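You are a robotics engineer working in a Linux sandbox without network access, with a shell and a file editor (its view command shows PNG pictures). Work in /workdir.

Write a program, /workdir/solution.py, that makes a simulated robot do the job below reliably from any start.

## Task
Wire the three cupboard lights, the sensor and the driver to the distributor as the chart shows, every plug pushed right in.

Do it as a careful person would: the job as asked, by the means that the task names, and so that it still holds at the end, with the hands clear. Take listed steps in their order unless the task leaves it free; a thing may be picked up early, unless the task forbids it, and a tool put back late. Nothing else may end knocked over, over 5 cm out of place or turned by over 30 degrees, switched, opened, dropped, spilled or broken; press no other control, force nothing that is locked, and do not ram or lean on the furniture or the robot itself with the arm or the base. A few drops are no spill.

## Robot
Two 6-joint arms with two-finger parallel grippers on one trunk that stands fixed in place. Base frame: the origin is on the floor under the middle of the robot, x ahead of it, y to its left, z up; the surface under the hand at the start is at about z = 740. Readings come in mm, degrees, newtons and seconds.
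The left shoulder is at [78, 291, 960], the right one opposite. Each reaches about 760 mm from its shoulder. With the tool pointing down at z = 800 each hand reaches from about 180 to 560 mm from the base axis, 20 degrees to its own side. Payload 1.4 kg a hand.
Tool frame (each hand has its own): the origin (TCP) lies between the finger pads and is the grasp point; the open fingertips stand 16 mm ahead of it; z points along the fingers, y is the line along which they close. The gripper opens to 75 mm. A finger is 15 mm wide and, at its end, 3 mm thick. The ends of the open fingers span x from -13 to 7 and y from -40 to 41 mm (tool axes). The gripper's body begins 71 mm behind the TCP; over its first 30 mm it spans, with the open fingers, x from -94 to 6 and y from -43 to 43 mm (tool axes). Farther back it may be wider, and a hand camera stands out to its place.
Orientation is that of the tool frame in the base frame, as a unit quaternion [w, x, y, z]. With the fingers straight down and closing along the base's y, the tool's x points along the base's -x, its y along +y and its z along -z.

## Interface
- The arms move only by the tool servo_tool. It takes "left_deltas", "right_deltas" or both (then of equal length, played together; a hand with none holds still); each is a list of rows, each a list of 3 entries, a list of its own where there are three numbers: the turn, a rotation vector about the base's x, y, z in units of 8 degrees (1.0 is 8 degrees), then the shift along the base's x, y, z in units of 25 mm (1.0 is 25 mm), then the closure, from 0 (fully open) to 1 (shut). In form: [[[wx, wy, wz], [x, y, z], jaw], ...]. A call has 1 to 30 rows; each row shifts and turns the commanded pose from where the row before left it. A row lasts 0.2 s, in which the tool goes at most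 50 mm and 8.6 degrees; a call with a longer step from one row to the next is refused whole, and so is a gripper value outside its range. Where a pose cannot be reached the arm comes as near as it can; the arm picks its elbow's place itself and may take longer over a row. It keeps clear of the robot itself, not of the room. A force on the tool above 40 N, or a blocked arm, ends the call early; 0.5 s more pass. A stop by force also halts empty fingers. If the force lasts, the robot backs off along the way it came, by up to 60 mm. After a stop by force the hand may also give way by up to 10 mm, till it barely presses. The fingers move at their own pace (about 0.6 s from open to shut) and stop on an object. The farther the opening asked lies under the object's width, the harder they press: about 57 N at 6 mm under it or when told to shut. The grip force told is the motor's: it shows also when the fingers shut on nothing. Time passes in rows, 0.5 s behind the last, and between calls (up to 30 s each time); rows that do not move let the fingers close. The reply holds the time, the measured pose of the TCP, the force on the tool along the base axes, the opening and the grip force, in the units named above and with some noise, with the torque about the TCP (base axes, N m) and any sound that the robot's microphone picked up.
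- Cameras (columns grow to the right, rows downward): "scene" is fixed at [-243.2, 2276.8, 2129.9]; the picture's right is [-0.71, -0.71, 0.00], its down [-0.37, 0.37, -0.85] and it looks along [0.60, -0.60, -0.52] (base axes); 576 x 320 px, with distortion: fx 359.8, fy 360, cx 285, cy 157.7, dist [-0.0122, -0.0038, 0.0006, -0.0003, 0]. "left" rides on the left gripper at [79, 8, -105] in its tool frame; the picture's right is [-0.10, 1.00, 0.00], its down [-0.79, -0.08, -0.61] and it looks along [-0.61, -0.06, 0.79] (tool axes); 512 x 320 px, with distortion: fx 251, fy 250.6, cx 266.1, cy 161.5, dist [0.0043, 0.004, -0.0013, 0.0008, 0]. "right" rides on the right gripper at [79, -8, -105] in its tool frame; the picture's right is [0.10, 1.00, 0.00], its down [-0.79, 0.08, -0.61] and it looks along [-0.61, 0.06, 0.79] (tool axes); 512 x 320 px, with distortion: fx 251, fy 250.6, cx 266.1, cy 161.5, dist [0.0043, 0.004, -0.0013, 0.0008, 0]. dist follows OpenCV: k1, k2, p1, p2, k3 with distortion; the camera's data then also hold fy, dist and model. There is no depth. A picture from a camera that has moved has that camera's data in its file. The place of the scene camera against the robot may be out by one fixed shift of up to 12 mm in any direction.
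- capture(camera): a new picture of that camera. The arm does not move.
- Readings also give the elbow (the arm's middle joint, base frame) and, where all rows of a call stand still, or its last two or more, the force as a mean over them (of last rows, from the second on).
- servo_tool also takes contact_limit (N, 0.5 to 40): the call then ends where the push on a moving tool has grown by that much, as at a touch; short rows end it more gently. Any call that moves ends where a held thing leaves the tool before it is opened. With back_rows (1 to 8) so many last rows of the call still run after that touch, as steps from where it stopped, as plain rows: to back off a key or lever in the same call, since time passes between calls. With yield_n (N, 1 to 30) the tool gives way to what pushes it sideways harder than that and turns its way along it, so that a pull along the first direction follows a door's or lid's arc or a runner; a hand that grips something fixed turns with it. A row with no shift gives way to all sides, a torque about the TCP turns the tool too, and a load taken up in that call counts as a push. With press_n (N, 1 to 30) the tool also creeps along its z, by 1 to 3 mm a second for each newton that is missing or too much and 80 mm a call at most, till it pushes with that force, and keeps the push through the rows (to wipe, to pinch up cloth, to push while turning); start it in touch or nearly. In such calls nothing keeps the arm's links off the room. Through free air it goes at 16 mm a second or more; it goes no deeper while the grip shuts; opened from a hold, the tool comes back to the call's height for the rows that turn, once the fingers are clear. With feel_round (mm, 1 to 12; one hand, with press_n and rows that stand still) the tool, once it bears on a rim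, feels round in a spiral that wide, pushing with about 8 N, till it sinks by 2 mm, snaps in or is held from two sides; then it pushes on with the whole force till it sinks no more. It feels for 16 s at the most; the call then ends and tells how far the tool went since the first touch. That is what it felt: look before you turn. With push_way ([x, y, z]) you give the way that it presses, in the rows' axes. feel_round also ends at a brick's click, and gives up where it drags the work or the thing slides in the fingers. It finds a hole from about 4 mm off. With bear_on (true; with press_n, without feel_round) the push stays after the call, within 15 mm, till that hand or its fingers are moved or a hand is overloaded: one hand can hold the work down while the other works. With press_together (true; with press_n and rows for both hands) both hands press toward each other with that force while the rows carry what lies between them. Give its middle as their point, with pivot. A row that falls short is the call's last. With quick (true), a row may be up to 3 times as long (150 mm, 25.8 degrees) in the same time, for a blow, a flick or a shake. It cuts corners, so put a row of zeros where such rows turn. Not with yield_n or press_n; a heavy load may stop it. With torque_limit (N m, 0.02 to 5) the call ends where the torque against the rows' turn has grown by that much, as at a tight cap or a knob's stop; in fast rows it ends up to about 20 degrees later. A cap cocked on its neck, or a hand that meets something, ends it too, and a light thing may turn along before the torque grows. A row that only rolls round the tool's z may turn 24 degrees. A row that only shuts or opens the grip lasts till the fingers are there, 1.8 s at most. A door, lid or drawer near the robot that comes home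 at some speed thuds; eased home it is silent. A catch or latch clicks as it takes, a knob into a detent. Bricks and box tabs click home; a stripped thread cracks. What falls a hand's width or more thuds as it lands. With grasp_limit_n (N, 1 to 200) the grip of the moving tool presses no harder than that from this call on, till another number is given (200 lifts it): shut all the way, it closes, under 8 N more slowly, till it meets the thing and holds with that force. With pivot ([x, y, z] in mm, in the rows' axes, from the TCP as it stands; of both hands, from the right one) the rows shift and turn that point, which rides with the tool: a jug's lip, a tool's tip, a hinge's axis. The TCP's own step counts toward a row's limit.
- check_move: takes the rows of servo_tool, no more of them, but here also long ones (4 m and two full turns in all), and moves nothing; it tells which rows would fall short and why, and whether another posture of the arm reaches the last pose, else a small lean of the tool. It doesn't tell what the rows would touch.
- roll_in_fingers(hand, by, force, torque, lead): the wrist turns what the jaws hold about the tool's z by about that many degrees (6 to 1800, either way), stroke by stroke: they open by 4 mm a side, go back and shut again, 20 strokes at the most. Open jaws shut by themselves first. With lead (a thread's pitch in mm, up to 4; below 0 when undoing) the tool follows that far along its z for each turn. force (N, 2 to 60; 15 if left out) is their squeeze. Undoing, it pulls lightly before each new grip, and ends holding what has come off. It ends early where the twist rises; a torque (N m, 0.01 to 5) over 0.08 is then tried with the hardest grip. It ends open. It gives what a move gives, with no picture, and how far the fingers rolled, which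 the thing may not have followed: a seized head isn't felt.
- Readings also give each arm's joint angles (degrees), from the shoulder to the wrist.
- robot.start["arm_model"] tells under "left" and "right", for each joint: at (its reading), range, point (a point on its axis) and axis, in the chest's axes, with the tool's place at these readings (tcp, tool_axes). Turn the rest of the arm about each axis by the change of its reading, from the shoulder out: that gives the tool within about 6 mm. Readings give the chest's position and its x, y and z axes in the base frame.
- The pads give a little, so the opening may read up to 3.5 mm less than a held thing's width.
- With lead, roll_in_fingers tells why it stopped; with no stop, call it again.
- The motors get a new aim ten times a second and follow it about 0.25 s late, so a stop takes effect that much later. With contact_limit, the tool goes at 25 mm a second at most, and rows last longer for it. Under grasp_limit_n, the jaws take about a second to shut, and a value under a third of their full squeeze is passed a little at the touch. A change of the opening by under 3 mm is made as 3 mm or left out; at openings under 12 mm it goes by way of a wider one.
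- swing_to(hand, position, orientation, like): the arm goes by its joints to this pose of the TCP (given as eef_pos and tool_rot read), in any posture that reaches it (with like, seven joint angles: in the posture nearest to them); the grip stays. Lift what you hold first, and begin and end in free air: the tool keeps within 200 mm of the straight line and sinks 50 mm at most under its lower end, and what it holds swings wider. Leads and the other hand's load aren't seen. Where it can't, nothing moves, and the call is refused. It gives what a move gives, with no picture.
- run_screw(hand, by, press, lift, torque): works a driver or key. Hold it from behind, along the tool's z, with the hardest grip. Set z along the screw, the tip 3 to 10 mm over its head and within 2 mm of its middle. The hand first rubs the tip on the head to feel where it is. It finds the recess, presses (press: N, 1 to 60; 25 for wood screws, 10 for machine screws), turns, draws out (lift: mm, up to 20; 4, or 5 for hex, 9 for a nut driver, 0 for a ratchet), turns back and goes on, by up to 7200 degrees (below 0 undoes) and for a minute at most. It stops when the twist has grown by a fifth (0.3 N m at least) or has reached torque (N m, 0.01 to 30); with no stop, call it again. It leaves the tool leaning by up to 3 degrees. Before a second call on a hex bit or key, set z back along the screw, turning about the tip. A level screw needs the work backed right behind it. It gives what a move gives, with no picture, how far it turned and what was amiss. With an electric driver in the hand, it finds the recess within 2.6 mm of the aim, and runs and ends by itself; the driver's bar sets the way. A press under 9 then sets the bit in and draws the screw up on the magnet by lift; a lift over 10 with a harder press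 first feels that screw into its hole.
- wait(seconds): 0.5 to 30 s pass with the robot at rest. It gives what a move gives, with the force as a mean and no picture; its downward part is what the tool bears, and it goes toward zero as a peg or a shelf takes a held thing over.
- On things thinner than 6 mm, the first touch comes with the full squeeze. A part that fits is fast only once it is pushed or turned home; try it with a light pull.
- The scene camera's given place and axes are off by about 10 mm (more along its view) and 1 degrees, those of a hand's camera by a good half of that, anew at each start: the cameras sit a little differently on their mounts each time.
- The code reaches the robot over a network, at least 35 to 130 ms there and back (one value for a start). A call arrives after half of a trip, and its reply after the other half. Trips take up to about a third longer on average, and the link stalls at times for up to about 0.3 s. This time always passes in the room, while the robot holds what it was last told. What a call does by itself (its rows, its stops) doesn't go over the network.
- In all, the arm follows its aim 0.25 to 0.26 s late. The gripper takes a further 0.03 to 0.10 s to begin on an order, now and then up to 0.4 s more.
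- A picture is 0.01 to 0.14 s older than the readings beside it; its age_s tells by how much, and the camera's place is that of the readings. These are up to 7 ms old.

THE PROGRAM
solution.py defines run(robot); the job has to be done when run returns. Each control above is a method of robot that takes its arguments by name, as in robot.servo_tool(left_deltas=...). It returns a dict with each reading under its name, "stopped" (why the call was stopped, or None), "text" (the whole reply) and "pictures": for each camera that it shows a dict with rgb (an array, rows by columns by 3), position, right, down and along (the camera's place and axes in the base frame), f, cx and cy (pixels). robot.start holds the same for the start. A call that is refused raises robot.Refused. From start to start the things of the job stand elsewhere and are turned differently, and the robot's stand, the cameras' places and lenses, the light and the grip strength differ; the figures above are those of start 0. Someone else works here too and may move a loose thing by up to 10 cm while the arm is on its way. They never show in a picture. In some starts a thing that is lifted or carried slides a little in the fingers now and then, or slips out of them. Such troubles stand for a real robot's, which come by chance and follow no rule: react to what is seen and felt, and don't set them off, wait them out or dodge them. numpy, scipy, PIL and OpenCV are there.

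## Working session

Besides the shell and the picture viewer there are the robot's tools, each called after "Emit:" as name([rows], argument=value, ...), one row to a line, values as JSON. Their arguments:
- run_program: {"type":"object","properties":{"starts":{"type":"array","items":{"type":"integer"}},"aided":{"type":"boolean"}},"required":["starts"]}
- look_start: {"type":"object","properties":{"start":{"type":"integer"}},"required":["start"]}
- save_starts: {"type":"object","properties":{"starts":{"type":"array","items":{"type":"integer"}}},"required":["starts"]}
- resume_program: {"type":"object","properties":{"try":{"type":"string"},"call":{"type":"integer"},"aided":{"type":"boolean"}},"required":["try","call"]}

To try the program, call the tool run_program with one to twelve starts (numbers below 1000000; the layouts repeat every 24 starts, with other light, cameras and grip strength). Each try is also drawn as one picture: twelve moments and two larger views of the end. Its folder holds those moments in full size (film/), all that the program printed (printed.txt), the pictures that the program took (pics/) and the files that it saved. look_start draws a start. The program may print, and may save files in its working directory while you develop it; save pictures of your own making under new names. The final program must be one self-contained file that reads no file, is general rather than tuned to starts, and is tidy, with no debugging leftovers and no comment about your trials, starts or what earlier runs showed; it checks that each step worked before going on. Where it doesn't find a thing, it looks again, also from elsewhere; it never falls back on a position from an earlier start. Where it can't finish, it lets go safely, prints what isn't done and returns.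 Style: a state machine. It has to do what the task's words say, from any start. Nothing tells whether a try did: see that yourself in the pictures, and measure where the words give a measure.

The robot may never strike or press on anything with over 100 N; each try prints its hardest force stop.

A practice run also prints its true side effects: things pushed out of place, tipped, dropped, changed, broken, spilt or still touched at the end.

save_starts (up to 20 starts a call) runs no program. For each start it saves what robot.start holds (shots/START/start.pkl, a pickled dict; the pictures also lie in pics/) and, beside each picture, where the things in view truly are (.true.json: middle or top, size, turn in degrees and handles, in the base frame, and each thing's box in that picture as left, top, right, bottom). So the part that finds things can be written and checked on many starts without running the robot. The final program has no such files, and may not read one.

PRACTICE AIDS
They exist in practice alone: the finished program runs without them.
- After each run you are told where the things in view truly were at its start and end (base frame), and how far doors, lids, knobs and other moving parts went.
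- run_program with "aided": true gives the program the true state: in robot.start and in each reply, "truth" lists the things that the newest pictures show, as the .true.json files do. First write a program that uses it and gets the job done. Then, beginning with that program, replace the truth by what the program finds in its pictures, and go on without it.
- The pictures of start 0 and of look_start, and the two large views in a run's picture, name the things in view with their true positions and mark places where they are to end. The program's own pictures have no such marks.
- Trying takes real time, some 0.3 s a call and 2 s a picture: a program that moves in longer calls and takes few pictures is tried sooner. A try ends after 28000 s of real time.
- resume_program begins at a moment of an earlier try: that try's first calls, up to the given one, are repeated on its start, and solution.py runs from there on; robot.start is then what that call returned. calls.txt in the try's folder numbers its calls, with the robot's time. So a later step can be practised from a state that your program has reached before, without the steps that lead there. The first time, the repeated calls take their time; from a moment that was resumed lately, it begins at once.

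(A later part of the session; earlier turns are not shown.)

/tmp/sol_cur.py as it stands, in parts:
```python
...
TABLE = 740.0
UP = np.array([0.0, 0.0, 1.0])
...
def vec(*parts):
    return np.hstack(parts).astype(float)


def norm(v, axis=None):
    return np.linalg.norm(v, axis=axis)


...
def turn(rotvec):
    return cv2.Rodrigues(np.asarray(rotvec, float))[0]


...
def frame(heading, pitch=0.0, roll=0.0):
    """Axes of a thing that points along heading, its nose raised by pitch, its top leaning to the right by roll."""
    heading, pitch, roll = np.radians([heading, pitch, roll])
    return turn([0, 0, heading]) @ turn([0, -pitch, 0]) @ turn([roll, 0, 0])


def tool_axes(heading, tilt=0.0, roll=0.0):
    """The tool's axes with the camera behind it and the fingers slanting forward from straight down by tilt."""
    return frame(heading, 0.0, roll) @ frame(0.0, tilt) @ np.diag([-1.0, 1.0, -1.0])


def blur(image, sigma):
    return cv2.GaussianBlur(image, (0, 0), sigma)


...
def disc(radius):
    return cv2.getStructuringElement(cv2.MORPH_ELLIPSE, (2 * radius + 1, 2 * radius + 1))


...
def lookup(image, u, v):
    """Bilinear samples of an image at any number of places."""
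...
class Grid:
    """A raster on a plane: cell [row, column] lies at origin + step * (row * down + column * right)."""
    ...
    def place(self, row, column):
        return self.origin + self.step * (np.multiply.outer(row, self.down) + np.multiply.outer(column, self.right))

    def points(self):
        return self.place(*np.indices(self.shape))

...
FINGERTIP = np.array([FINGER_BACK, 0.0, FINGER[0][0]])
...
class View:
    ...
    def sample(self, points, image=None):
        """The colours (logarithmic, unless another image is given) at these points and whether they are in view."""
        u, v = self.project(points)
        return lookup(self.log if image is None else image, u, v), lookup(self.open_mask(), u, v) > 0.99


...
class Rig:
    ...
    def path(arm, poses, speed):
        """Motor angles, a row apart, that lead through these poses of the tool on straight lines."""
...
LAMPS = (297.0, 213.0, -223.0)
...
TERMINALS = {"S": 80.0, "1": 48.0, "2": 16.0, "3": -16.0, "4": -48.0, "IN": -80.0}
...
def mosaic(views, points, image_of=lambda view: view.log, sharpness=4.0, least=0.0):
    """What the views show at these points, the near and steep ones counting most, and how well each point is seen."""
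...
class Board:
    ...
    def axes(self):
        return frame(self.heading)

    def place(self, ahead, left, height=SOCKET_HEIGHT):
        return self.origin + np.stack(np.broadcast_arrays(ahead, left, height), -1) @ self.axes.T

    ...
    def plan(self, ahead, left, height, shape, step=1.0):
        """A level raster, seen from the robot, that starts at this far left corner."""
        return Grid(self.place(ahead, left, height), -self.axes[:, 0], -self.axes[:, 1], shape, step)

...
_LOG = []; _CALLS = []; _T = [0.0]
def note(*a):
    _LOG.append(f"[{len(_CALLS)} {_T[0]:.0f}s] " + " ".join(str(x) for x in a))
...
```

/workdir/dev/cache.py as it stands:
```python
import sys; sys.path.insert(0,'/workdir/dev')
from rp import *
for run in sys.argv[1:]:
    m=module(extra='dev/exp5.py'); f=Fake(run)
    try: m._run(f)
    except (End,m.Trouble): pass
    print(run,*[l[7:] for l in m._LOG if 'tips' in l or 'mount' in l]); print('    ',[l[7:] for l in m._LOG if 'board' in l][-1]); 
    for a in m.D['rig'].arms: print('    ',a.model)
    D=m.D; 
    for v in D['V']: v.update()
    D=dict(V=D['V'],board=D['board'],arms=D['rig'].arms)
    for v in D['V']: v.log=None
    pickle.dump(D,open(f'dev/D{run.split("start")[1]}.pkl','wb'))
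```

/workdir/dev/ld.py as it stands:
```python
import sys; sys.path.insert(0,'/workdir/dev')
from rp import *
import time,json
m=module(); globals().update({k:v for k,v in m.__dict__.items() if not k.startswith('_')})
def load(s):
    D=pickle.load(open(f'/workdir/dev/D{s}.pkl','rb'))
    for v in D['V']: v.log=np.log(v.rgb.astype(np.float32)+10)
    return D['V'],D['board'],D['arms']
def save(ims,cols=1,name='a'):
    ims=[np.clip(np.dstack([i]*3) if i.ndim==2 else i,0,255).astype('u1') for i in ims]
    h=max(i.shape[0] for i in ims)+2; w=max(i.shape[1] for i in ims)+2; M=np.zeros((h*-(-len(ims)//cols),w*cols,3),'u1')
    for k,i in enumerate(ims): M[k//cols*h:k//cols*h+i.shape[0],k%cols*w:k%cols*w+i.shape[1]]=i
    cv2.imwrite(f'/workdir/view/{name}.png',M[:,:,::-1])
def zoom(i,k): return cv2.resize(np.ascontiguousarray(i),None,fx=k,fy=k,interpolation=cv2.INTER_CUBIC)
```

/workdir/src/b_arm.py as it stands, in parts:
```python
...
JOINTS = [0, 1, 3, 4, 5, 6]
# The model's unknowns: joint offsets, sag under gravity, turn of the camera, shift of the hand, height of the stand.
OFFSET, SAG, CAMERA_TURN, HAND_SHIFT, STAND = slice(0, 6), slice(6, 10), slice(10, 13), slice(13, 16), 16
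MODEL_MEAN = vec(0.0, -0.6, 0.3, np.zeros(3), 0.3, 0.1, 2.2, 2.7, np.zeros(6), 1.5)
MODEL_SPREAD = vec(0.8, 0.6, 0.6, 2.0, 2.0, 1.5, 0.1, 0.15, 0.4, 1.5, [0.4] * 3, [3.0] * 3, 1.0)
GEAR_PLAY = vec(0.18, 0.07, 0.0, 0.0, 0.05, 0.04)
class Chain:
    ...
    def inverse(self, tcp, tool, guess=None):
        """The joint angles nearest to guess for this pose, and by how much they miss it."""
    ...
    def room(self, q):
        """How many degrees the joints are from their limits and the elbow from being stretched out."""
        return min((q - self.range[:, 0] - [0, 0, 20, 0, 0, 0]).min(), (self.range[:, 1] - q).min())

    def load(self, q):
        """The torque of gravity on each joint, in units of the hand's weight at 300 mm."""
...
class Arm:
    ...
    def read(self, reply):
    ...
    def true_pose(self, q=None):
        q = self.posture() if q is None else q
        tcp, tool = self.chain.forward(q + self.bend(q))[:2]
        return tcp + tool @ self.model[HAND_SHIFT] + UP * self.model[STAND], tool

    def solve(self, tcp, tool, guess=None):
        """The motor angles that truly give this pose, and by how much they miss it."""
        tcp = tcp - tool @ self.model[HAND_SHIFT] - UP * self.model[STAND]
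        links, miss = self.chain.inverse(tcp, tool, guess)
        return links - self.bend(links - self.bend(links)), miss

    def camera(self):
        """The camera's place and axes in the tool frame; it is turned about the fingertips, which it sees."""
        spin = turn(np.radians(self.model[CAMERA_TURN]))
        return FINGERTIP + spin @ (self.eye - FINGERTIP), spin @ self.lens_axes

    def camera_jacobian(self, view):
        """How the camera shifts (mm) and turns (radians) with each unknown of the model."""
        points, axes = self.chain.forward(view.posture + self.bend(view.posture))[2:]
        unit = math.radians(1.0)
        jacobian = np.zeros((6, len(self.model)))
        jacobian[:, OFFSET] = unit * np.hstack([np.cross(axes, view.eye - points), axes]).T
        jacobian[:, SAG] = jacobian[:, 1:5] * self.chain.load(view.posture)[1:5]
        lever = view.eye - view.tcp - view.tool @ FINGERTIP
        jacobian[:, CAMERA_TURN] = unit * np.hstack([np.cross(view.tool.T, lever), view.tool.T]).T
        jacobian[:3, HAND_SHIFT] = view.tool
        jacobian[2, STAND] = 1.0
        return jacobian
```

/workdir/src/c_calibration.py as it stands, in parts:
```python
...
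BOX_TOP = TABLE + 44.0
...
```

```bash
cd /workdir && python3 - <<'E'
s=open('src/b_arm.py').read()
s=s.replace("""# The model's unknowns: joint offsets, sag under gravity, turn of the camera, shift of the hand, height of the stand.
OFFSET, SAG, CAMERA_TURN, HAND_SHIFT, STAND = slice(0, 6), slice(6, 10), slice(10, 13), slice(13, 16), 16
MODEL_MEAN = vec(0.0, -0.6, 0.3, np.zeros(3), 0.3, 0.1, 2.2, 2.7, np.zeros(6), 1.5)
MODEL_SPREAD = vec(0.8, 0.6, 0.6, 2.0, 2.0, 1.5, 0.1, 0.15, 0.4, 1.5, [0.4] * 3, [3.0] * 3, 1.0)""","""# The model's unknowns: joint offsets, sag under gravity, turn and distance of the camera, height of the stand.
OFFSET, SAG, CAMERA_TURN, CAMERA_RANGE, STAND = slice(0, 6), slice(6, 10), slice(10, 13), 13, 14
MODEL_MEAN = vec(0.0, -0.7, 0.3, np.zeros(3), 0.3, 0.1, 2.1, 3.4, np.zeros(3), 1.2, 1.5)
MODEL_SPREAD = vec(0.8, 0.6, 0.6, 2.0, 2.0, 2.0, 0.1, 0.15, 0.4, 1.0, [0.4] * 3, 1.0, 1.0)""")
s=s.replace("return tcp + tool @ self.model[HAND_SHIFT] + UP * self.model[STAND], tool","return tcp + UP * self.model[STAND], tool")
s=s.replace("""        tcp = tcp - tool @ self.model[HAND_SHIFT] - UP * self.model[STAND]
        links, miss = self.chain.inverse(tcp, tool, guess)""","""        links, miss = self.chain.inverse(tcp - UP * self.model[STAND], tool, guess)""")
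s=s.replace("""        spin = turn(np.radians(self.model[CAMERA_TURN]))
        return FINGERTIP + spin @ (self.eye - FINGERTIP), spin @ self.lens_axes""","""        spin, lever = turn(np.radians(self.model[CAMERA_TURN])), self.eye - FINGERTIP
        return FINGERTIP + spin @ lever * (1.0 + self.model[CAMERA_RANGE] / norm(lever)), spin @ self.lens_axes""")
s=s.replace("        jacobian[:3, HAND_SHIFT] = view.tool\n","        jacobian[:3, CAMERA_RANGE] = lever / norm(lever)\n")
open('src/b_arm.py','w').write(s)
E
python3 dev/cache.py runs/008_start{0,2,4,5,8,9,13,14,20} | cut -c1-250 | grep -v "tips\|diverged"; python3 - <<'E'
import sys; sys.path.insert(0,'/workdir/dev')
exec(open('/workdir/dev/ld.py').read())
V,b,A=load(0); a=A[0]; print(a.chain.range.T)
for z in (850,880,910,940):
  for t in (0,-10,-20):
    print(z,t,[round(min(a.chain.room(a.solve(vec(x,y,z),tool_axes(0,t))[0]),99)-100*(a.solve(vec(x,y,z),tool_axes(0,t))[1]>1)) for x in (300,350,400) for y in (420,250,80,-50)])
E
```

```text
     board [467.52  20.25   0.  ] -0.75 [ 0.   -0.   -0.   -0.25] 128 127 0.28
     [ 0.63 -0.42  0.14  1.98 -0.48  1.69  0.25  0.06  1.74  3.55 -0.11  0.37  0.47  1.52  0.01]
     [-0.44 -0.27  0.13  3.73  1.9   0.22  0.23  0.01  1.93  2.97 -0.23 -0.15  0.47  2.55 -0.73]
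     board [490.67 -77.26   0.  ] -0.77 [-0.    0.   -0.   -0.55] 143 143 0.13
     [ 0.33 -0.84 -0.1  -3.86 -1.33 -3.22  0.31  0.2   1.7   3.24  0.17 -0.1  -0.85  1.99  1.23]
     [-1.02 -1.14  0.07 -2.08 -0.93  0.12  0.36  0.21  2.1   3.87  0.01  0.01 -0.56  0.63  0.89]
     board [524.55 -25.16   0.  ] -0.33 [ 0.   -0.    0.   -0.64] 121 121 0.25
     [-0.41 -1.17  0.24  0.18 -1.24  1.73  0.35  0.38  2.01  3.89  0.25 -0.3   0.14  1.74 -0.12]
     [-0.77 -0.89  0.18  0.84 -0.24  4.06  0.29  0.31  1.53  2.86 -0.41  0.76  0.99  3.42 -1.07]
     board [480.38  13.07   0.  ] -1.41 [-0.    0.    0.   -0.17] 130 130 0.18
     [ 0.99 -0.8   0.21 -2.17 -1.44  4.41  0.29  0.1   1.7   3.05 -0.03  0.28 -0.06  2.    1.01]
     [-1.66 -1.21  0.8   0.73  0.33 -1.16  0.39  0.21  1.86  2.62 -0.07 -0.21  0.15  3.    0.5 ]
     board [482.07  36.04   0.  ] 1.0 0.7269391
     [-0.39 -0.47  0.07  1.06  1.73 -0.75  0.3   0.03  2.07  3.97 -0.09  0.   -0.12  0.46  1.28]
     [ 0.38 -0.57 -0.13 -1.01 -1.54  0.55  0.3   0.01  1.85  3.48 -0.24  0.18  0.19  0.88  1.32]
     board [477.23 -19.4    0.  ] 0.77 [-0.   -0.   -0.   -1.08] 139 137 0.23
     [-0.95 -0.99  0.43  0.65 -0.15  6.32  0.4   0.3   1.91  3.92  0.35 -0.17 -0.12  1.53  0.97]
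     [ 1.05 -1.56  1.27 -2.34  1.54  3.01  0.47  0.28  1.72  2.97 -0.19  0.63 -0.06  2.67  2.67]
     board [491.04  17.57   0.  ] -0.8 [ 0.   -0.   -0.   -0.45] 136 135 0.19
     [ 0.35 -0.72 -0.02 -3.59 -1.4   2.25  0.31  0.18  1.62  3.24 -0.65  0.32 -0.18  1.63  2.84]
     [-0.73 -0.7   0.65 -2.24  0.87 -4.63  0.36  0.08  1.88  3.9  -0.04 -0.46  0.74  1.69  4.05]
     board [474.64  43.02   0.  ] 2.06 [-0.   -0.   -0.   -0.27] 143 128 0.4
     [-1.13 -0.31  0.34  3.34  2.05 -2.33  0.26 -0.    1.97  3.78 -0.63 -0.59  0.59  0.81  0.81]
     [ 2.35 -0.27  0.07 -1.56  1.08 -1.12  0.23 -0.07  1.71  3.53 -0.07 -0.18 -0.08  1.94  3.02]
     board [480.  34.   0.] 0.5 0.75281465
     [-0.87 -0.76  0.34  0.36 -0.38  0.18  0.28  0.09  1.99  3.44  0.02 -0.02 -0.22  1.23  1.17]
     [ 0.34 -0.76  0.18 -1.05 -1.49 -0.34  0.36  0.02  2.06  4.04  0.03 -0.72  0.12  0.94  1.44]
[[-148.  -88.    2.  -88.    2. -118.]
 [ 173.  118.  175.   88.  178.  118.]]
850 0 [43, 44, 39, 27, 40, 41, 35, 20, 34, 36, 28, -106]
850 -10 [33, 34, 29, 16, 28, 29, 23, 4, 21, 23, 14, -98]
850 -20 [23, 24, 19, 4, 16, 18, 11, -95, 7, 9, -98, -99]
880 0 [36, 37, 33, 21, 33, 35, 29, 13, 28, 30, 23, -100]
880 -10 [27, 28, 24, 10, 22, 23, 17, -106, 15, 17, 8, -100]
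880 -20 [17, 18, 14, -98, 11, 12, 5, -100, -98, 4, -107, -100]
910 0 [30, 30, 27, 15, 27, 28, 23, 6, 22, 24, 16, -100]
910 -10 [21, 21, 17, 4, 16, 17, 11, -100, 9, 11, -98, -100]
910 -20 [11, 12, 8, -105, 5, 6, -98, -100, -98, -98, -117, -100]
940 0 [23, 23, 20, 8, 20, 22, 16, -99, 16, 18, 9, -91]
940 -10 [14, 15, 11, -98, 10, 11, 5, -100, 2, 5, -98, -109]
940 -20 [5, 6, 2, -118, -98, -98, -98, -100, -98, -98, -100, -109]
```

```bash
cd /workdir && sed -i 's/0.3, 0.1, 2.1, 3.4, np.zeros(3), 1.2, 1.5)/0.3, 0.1, 2.0, 3.5, np.zeros(3), 1.7, 1.3)/' src/b_arm.py && git init -q 2>/dev/null; cat > .gitignore <<'E'
runs/
shots/
pics/
view/
start0/
*.pkl
E
git add -A >/dev/null; git commit -qm wip; python3 - <<'E'
import json,glob
for s in range(24):
    T={}
    for f in glob.glob(f'/workdir/shots/{s}/pics/*.true.json'):
        for t in json.load(open(f))['things']:
            if 'chart' in t['name']: T=t
    if T: print(s,{k:v for k,v in T.items() if k not in('name','box')})
E
cat > dev/t2.py <<'E'
exec(open('/workdir/dev/ld.py').read())
ims=[]
for s in (0,2,4,5,9,13,14):
    V,b,A=load(s); W=[v for v in V if v.tag=='chart']
    up=b.axes@vec(math.sin(math.radians(33)),0,math.cos(math.radians(33)))
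    g=Grid(b.place(138,500,TABLE)+330*up,-up,-b.axes[:,1],(330,480),1.0)
    for v in W[-2:-1]:
        c,seen=v.sample(g.points(),v.rgb); ims.append(c*seen[...,None])
    if s==0:
        g=b.plan(60,340,BOX_TOP,(90,900),0.7); c,q=mosaic(V,g.points()); top=np.exp(c)-10
save(ims+[top[:,:480],top[:,420:]],3)
E
python3 dev/t2.py
```

```text
1 {'centre': [735.0, 306.0, 872.0], 'size': [420.0, 193.0, 264.0], 'yaw': -84.0, 'tilt': 0, 'foot_top_z': [740.0, 1004.0]}
6 {'centre': [737.0, 283.0, 872.0], 'size': [420.0, 193.0, 264.0], 'yaw': -95.0, 'tilt': 0, 'foot_top_z': [740.0, 1004.0]}
7 {'centre': [713.0, 292.0, 872.0], 'size': [420.0, 193.0, 264.0], 'yaw': -88.0, 'tilt': 0, 'foot_top_z': [740.0, 1004.0]}
9 {'centre': [711.0, 233.0, 872.0], 'size': [420.0, 193.0, 264.0], 'yaw': -89.0, 'tilt': 0, 'foot_top_z': [740.0, 1004.0]}
12 {'centre': [710.0, 283.0, 872.0], 'size': [420.0, 193.0, 264.0], 'yaw': -87.0, 'tilt': 0, 'foot_top_z': [740.0, 1004.0]}
18 {'centre': [725.0, 308.0, 872.0], 'size': [420.0, 193.0, 264.0], 'yaw': -86.0, 'tilt': 0, 'foot_top_z': [740.0, 1004.0]}
20 {'centre': [740.0, 315.0, 872.0], 'size': [420.0, 193.0, 264.0], 'yaw': -94.0, 'tilt': 0, 'foot_top_z': [740.0, 1004.0]}
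22 {'centre': [710.0, 292.0, 872.0], 'size': [420.0, 193.0, 264.0], 'yaw': -82.0, 'tilt': 0, 'foot_top_z': [740.0, 1004.0]}bash: git: command not found
bash: git: command not found
```

View /workdir/view/a.png

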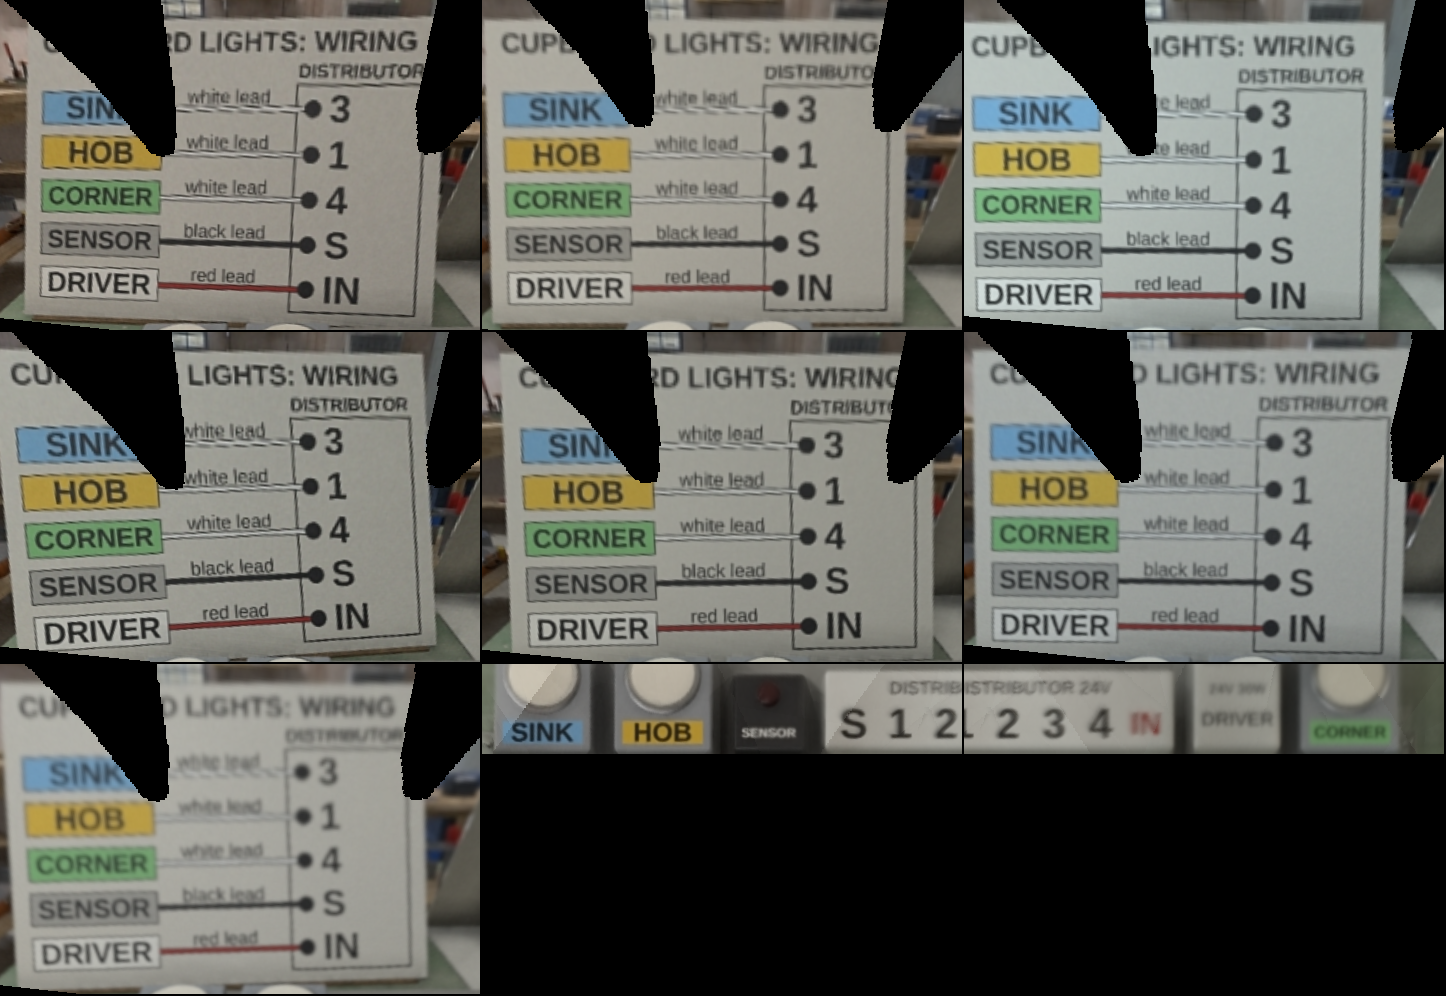

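```bash
cd /workdir && rm -f .gitignore; cat > src/f_chart.py <<'E'
# ----------------------------------------------------------------------------------------------------------------
# The chart: five rows, each a coloured label, a line, a dot and the name of a terminal
# ----------------------------------------------------------------------------------------------------------------

CHART_FOOT, CHART_LEAN = 138.0, 33.0
DIGITS = "1234"


def tint(log_rgb, paper):
    """The typical colour of some pixels against that of white paper, without their brightness."""
    colour = np.median(log_rgb, 0) - paper
    return colour - colour.mean()


def find_dots(ink):
    """The (row, column) of the chart's five dots in a picture of it at 1 mm a pixel, or None."""
    above, below = [np.roll(blur(ink, 1.5), shift, 0) for shift in (-14, 14)]
    dots = cv2.dilate(cv2.erode(ink, disc(4)) - np.maximum(above, below), disc(2))
    best, found = 0.15, None
    for pitch, slant in itertools.product(np.arange(40.0, 51.0), np.arange(-6.0, 7.0)):
        offsets = np.outer(np.arange(-2, 3), (pitch, slant)).astype(int)
        weakest = np.min([np.roll(dots, -offset, (0, 1)) for offset in offsets], 0)[105:-105, 250:-60]
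        if weakest.max() > best:
            best, found = weakest.max(), offsets + np.unravel_index(weakest.argmax(), weakest.shape) + (105, 250)
    return found


def read_digit(window, prints):
    """The digit whose print on the distributor looks like this part of the chart, or None."""
    likeness = [max(cv2.matchTemplate(window, cv2.resize(digit, None, fx=scale, fy=scale), cv2.TM_CCOEFF_NORMED).max()
                    for scale in (0.62, 0.68, 0.74)) for digit in prints]
    second, first = np.sort(likeness)[-2:]
    note("   digit", np.round(likeness, 2))  #DBG
    return DIGITS[np.argmax(likeness)] if first > 0.65 and first > second + 0.08 else None


def read_chart(view, board, views):
    """The terminal for each lamp as this view shows the chart, or None. The other views show the boxes' tops."""
    up = board.axes @ frame(0.0, 90.0 - CHART_LEAN)[:, 0]
    grid = Grid(board.place(CHART_FOOT, 540.0, TABLE) + 350.0 * up, -up, -board.axes[:, 1], (380, 520))
    colour, seen = view.sample(grid.points())
    grey = colour.mean(2)
    ink = (blur(cv2.dilate(grey, disc(14)), 5.0) - grey) * seen
    dots = find_dots(ink)
    if dots is None:
        return None
    along = np.arange(-140.0, -25.0)
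    slope = max(np.arange(-0.15, 0.15, 0.005), key=lambda rise: lookup(
        blur(ink, 1.5), dots[:, 1:] + along, dots[:, :1] + rise * along).mean())
    paper = np.median(np.vstack([colour[row - 15:row + 15, column + 50:column + 70].reshape(-1, 3)
                                 for row, column in dots[:3]]), 0)
    along, across = np.meshgrid(np.arange(-250, -160), np.arange(-13, 14))
    labels = []
    for row, column in dots:
        cells = ((row + slope * along + across).astype(int).clip(0, len(grey) - 1), (column + along).clip(0))
        labels.append(tint(colour[cells][seen[cells]], paper) if seen[cells].mean() > 0.25 else np.zeros(3))

    def top(ahead, left, shape):
        return mosaic(views, board.plan(ahead, left, BOX_TOP, shape, 0.5).points())[0]

    prints = [top(34.0, TERMINALS[digit] + 11.0, (56, 44)).mean(2) for digit in DIGITS]
    white = np.median(top(54.0, 90.0, (100, 360)).reshape(-1, 3), 0)
    wiring = {}
    for lamp in LAMPS:
        label = tint(top(20.0, lamp + 26.0, (30, 104)).reshape(-1, 3), white)
        alike = [each @ label / (max(norm(each), 0.12) * max(norm(label), 0.1)) for each in labels]
        note("   lamp", lamp, np.round(alike, 2), label)  #DBG
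        row, column = dots[np.argmax(alike)]
        window = np.s_[max(row - 26, 0):row + 27, column + 8:column + 54]
        if max(alike) < 0.75 or seen[window].mean() < 0.95:
            return None
        wiring[lamp] = read_digit(grey[window], prints)
    return wiring if len(set(wiring.values()) - {None}) == len(LAMPS) else None
E
cat > dev/t2.py <<'E'
exec(open('/workdir/dev/ld.py').read())
for s in (0,2,4,5,9,13,14,6,16):
    V,b,A=load(s); W=[v for v in V if v.tag=='chart']
    for v in W:
        m._LOG.clear(); t=time.time(); r=read_chart(v,b,V); print(s,v.arm.hand,r and list(r.values()),round(time.time()-t,1),' '.join(l.split('] ',1)[1].strip() for l in m._LOG if 'digit' in l or s==14)[:330])
E
python3 dev/t2.py
```

```text
0 right ['3', '1', '4'] 0.4 digit [0.81 0.74 0.96 0.76] digit [0.95 0.66 0.77 0.72] digit [0.68 0.57 0.68 0.97]
0 left ['3', '1', '4'] 0.4 digit [0.72 0.76 0.96 0.63] digit [0.95 0.67 0.74 0.61] digit [0.61 0.58 0.62 0.93]
0 left ['3', '1', '4'] 0.4 digit [0.72 0.75 0.95 0.64] digit [0.95 0.66 0.75 0.65] digit [0.61 0.55 0.61 0.92]
2 right ['3', '1', '4'] 0.4 digit [0.73 0.8  0.95 0.65] digit [0.95 0.67 0.73 0.68] digit [0.64 0.58 0.59 0.96]
2 right ['3', '1', '4'] 0.4 digit [0.74 0.77 0.95 0.66] digit [0.95 0.63 0.7  0.68] digit [0.63 0.57 0.59 0.95]
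2 left ['3', '1', '4'] 0.4 digit [0.78 0.77 0.93 0.69] digit [0.96 0.64 0.75 0.71] digit [0.67 0.58 0.6  0.98]
2 left ['3', '1', '4'] 0.4 digit [0.76 0.76 0.95 0.69] digit [0.95 0.62 0.73 0.67] digit [0.68 0.56 0.61 0.97]
4 right ['3', '1', '4'] 0.4 digit [0.76 0.77 0.97 0.68] digit [0.97 0.62 0.74 0.7 ] digit [0.67 0.58 0.64 0.93]
4 left ['3', '1', '4'] 0.3 digit [0.76 0.77 0.97 0.69] digit [0.97 0.65 0.75 0.71] digit [0.7  0.59 0.66 0.95]
4 left ['3', '1', '4'] 0.3 digit [0.74 0.75 0.96 0.69] digit [0.97 0.63 0.76 0.7 ] digit [0.68 0.59 0.64 0.93]
5 right ['3', '1', '4'] 0.4 digit [0.77 0.77 0.94 0.74] digit [0.96 0.58 0.78 0.72] digit [0.68 0.52 0.62 0.96]
5 left ['3', '1', '4'] 0.3 digit [0.72 0.77 0.91 0.64] digit [0.94 0.6  0.74 0.61] digit [0.63 0.53 0.61 0.92]
5 left ['3', '1', '4'] 0.3 digit [0.71 0.74 0.91 0.64] digit [0.93 0.59 0.71 0.57] digit [0.62 0.51 0.57 0.91]
9 right None 0.3 
9 left ['3', '1', '4'] 0.3 digit [0.74 0.74 0.94 0.66] digit [0.98 0.6  0.74 0.68] digit [0.67 0.58 0.64 0.96]
9 left ['3', '1', '4'] 0.4 digit [0.73 0.76 0.94 0.67] digit [0.97 0.6  0.72 0.7 ] digit [0.68 0.55 0.63 0.96]
13 right ['3', '1', '4'] 0.5 digit [0.73 0.78 0.97 0.64] digit [0.95 0.65 0.71 0.66] digit [0.64 0.56 0.6  0.93]
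13 left ['3', '1', '4'] 0.3 digit [0.76 0.77 0.97 0.69] digit [0.97 0.64 0.75 0.73] digit [0.69 0.57 0.62 0.96]
13 left ['3', '1', '4'] 0.4 digit [0.74 0.76 0.96 0.68] digit [0.97 0.63 0.73 0.68] digit [0.68 0.58 0.64 0.97]
14 right ['3', '1', '4'] 0.5 lamp 297.0 [ 1.   -0.9   0.18  0.1   0.11] [-0.23  0.02  0.21] digit [0.77 0.76 0.98 0.7 ] lamp 213.0 [-0.87  1.    0.25 -0.11 -0.12] [ 0.3   0.17 -0.47] digit [0.95 0.6  0.75 0.7 ] lamp -223.0 [ 0.11  0.4   0.99 -0.04 -0.04] [-0.1   0.21 -0.11] digit [0.68 0.57 0.63 0.92]
14 left ['3', '1', '4'] 0.4 lamp 297.0 [ 1.   -0.9   0.18  0.13  0.14] [-0.23  0.02  0.21] digit [0.85 0.75 0.95 0.79] lamp 213.0 [-0.9   1.    0.25 -0.14 -0.14] [ 0.3   0.17 -0.47] digit [0.98 0.6  0.77 0.75] lamp -223.0 [ 0.06  0.41  0.99 -0.04 -0.04] [-0.1   0.21 -0.11] digit [0.75 0.58 0.69 0.97]
14 left ['3', '1', '4'] 0.4 lamp 297.0 [ 1.   -0.9   0.16  0.09  0.08] [-0.23  0.02  0.21] digit [0.84 0.76 0.97 0.79] lamp 213.0 [-0.88  1.    0.27 -0.1  -0.09] [ 0.3   0.17 -0.47] digit [0.98 0.57 0.77 0.75] lamp -223.0 [ 0.09  0.41  0.99 -0.03 -0.04] [-0.1   0.21 -0.11] digit [0.74 0.58 0.69 0.97]
```

```bash
cd /workdir && ls -la . src dev runs | head -120
```

```text
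.:
total 100
drwxr-xr-x  9 agent agent  4096 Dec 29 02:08 .
drwxr-xr-x 22 root  root   4096 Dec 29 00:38 ..
drwxr-xr-x  2 agent agent  4096 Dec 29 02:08 dev
drwxr-xr-x  2 agent agent  4096 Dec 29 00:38 pics
drwxr-xr-x 28 agent agent  4096 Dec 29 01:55 runs
drwxr-xr-x 38 agent agent  4096 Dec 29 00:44 shots
-rw-r--r--  1 agent agent 58222 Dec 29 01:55 solution.py
drwxr-xr-x  2 agent agent  4096 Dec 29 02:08 src
drwxr-xr-x  3 agent agent  4096 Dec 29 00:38 start0
drwxr-xr-x  2 agent agent  4096 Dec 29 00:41 view

dev:
total 209412
drwxr-xr-x 2 agent agent     4096 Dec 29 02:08 .
drwxr-xr-x 9 agent agent     4096 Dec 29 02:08 ..
-rw-r--r-- 1 agent agent 21663307 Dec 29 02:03 D0.pkl
-rw-r--r-- 1 agent agent 10833328 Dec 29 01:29 D11.pkl
-rw-r--r-- 1 agent agent 21663307 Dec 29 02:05 D13.pkl
-rw-r--r-- 1 agent agent 21663307 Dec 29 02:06 D14.pkl
-rw-r--r-- 1 agent agent 12802420 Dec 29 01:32 D16.pkl
-rw-r--r-- 1 agent agent 22155580 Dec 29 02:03 D2.pkl
-rw-r--r-- 1 agent agent 12802388 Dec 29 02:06 D20.pkl
-rw-r--r-- 1 agent agent 21663307 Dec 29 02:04 D4.pkl
-rw-r--r-- 1 agent agent 21663307 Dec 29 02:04 D5.pkl
-rw-r--r-- 1 agent agent 12802420 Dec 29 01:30 D6.pkl
-rw-r--r-- 1 agent agent 12802388 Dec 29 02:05 D8.pkl
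-rw-r--r-- 1 agent agent 21663307 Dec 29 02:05 D9.pkl
-rw-r--r-- 1 agent agent     1106 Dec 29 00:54 an1.py
-rw-r--r-- 1 agent agent      629 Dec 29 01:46 an2.py
-rw-r--r-- 1 agent agent      765 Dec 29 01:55 an3.py
-rw-r--r-- 1 agent agent      753 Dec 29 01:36 build.py
-rw-r--r-- 1 agent agent      570 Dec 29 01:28 cache.py
-rw-r--r-- 1 agent agent      930 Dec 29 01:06 cal1.py
-rw-r--r-- 1 agent agent     1509 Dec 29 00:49 exp2.py
-rw-r--r-- 1 agent agent      487 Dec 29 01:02 exp3.py
-rw-r--r-- 1 agent agent     2031 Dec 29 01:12 exp4.py
-rw-r--r-- 1 agent agent     2787 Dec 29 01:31 exp5.py
-rw-r--r-- 1 agent agent     4390 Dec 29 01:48 exp6.py
-rw-r--r-- 1 agent agent     3412 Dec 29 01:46 exp6a.py
-rw-r--r-- 1 agent agent     3002 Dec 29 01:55 exp7.py
-rw-r--r-- 1 agent agent     1772 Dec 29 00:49 explib.py
-rw-r--r-- 1 agent agent      794 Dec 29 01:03 fing.py
-rw-r--r-- 1 agent agent     1417 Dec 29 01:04 geo.py
-rw-r--r-- 1 agent agent     1217 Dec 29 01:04 geo2.py
-rw-r--r-- 1 agent agent     2611 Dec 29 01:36 hooks.py
-rw-r--r-- 1 agent agent     1936 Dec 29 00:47 kin.py
-rw-r--r-- 1 agent agent     1341 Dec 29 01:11 lag.py
-rw-r--r-- 1 agent agent     1212 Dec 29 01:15 lag2.py
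-rw-r--r-- 1 agent agent     1107 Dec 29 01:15 lag3.py
-rw-r--r-- 1 agent agent      837 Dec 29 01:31 ld.py
-rwxr-xr-x 1 agent agent      149 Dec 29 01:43 lg.sh
-rw-r--r-- 1 agent agent       52 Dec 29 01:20 norun.py
-rw-r--r-- 1 agent agent      956 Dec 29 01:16 ortho.py
-rw-r--r-- 1 agent agent      641 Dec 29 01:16 ortho2.py
-rw-r--r-- 1 agent agent    23353 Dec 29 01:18 pose0.pkl
-rw-r--r-- 1 agent agent    23353 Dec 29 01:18 pose1.pkl
-rw-r--r-- 1 agent agent    23353 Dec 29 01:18 pose27.pkl
-rw-r--r-- 1 agent agent      605 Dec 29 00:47 reach.py
-rw-r--r-- 1 agent agent     1514 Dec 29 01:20 rp.py
-rw-r--r-- 1 agent agent     1564 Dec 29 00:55 sfm.py
-rw-r--r-- 1 agent agent     2725 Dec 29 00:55 sfm2.py
-rw-r--r-- 1 agent agent     2650 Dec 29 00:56 sfm3.py
-rw-r--r-- 1 agent agent     1560 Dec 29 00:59 sfm4.py
-rw-r--r-- 1 agent agent     2874 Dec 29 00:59 sfm5.py
-rw-r--r-- 1 agent agent     1249 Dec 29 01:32 t1.py
-rw-r--r-- 1 agent agent      353 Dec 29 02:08 t2.py
-rw-r--r-- 1 agent agent      910 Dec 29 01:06 tips.py
-rw-r--r-- 1 agent agent      254 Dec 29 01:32 truth.py
-rw-r--r-- 1 agent agent      619 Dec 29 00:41 up.py

runs:
total 112
drwxr-xr-x 28 agent agent 4096 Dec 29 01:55 .
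drwxr-xr-x  9 agent agent 4096 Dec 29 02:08 ..
drwxr-xr-x  3 agent agent 4096 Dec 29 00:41 002_start1
drwxr-xr-x  4 agent agent 4096 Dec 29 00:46 004_start0
drwxr-xr-x  4 agent agent 4096 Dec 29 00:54 005_start0
drwxr-xr-x  4 agent agent 4096 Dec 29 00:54 005_start1
drwxr-xr-x  4 agent agent 4096 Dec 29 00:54 005_start27
drwxr-xr-x  4 agent agent 4096 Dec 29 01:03 006_start4
drwxr-xr-x  4 agent agent 4096 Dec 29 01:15 007_start0
drwxr-xr-x  4 agent agent 4096 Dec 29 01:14 007_start3
drwxr-xr-x  4 agent agent 4096 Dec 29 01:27 008_start0
drwxr-xr-x  4 agent agent 4096 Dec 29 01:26 008_start11
drwxr-xr-x  4 agent agent 4096 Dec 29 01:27 008_start13
drwxr-xr-x  4 agent agent 4096 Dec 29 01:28 008_start14
drwxr-xr-x  4 agent agent 4096 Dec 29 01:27 008_start16
drwxr-xr-x  4 agent agent 4096 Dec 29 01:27 008_start2
drwxr-xr-x  4 agent agent 4096 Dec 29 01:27 008_start20
drwxr-xr-x  4 agent agent 4096 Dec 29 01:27 008_start4
drwxr-xr-x  4 agent agent 4096 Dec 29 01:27 008_start5
drwxr-xr-x  4 agent agent 4096 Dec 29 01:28 008_start6
drwxr-xr-x  4 agent agent 4096 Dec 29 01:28 008_start8
drwxr-xr-x  4 agent agent 4096 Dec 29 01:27 008_start9
drwxr-xr-x  4 agent agent 4096 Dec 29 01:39 009_start0
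drwxr-xr-x  4 agent agent 4096 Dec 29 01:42 010_start0
drwxr-xr-x  4 agent agent 4096 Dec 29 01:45 011_start0
drwxr-xr-x  4 agent agent 4096 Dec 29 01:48 012_start0
drwxr-xr-x  3 agent agent 4096 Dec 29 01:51 013_start0
drwxr-xr-x  4 agent agent 4096 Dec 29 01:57 014_start0

src:
total 72
drwxr-xr-x 2 agent agent  4096 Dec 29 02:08 .
drwxr-xr-x 9 agent agent  4096 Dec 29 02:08 ..
-rw-r--r-- 1 agent agent  8040 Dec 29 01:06 a_geometry.py
-rw-r--r-- 1 agent agent  7673 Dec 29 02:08 b_arm.py
-rw-r--r-- 1 agent agent 11404 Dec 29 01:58 c_calibration.py
-rw-r--r-- 1 agent agent  6059 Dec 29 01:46 d_motion.py
-rw-r--r-- 1 agent agent  8213 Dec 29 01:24 e_board.py
-rw-r--r-- 1 agent agent  3930 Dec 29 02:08 f_chart.py
-rw-r--r-- 1 agent agent  8333 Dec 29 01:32 g_leads.py
```

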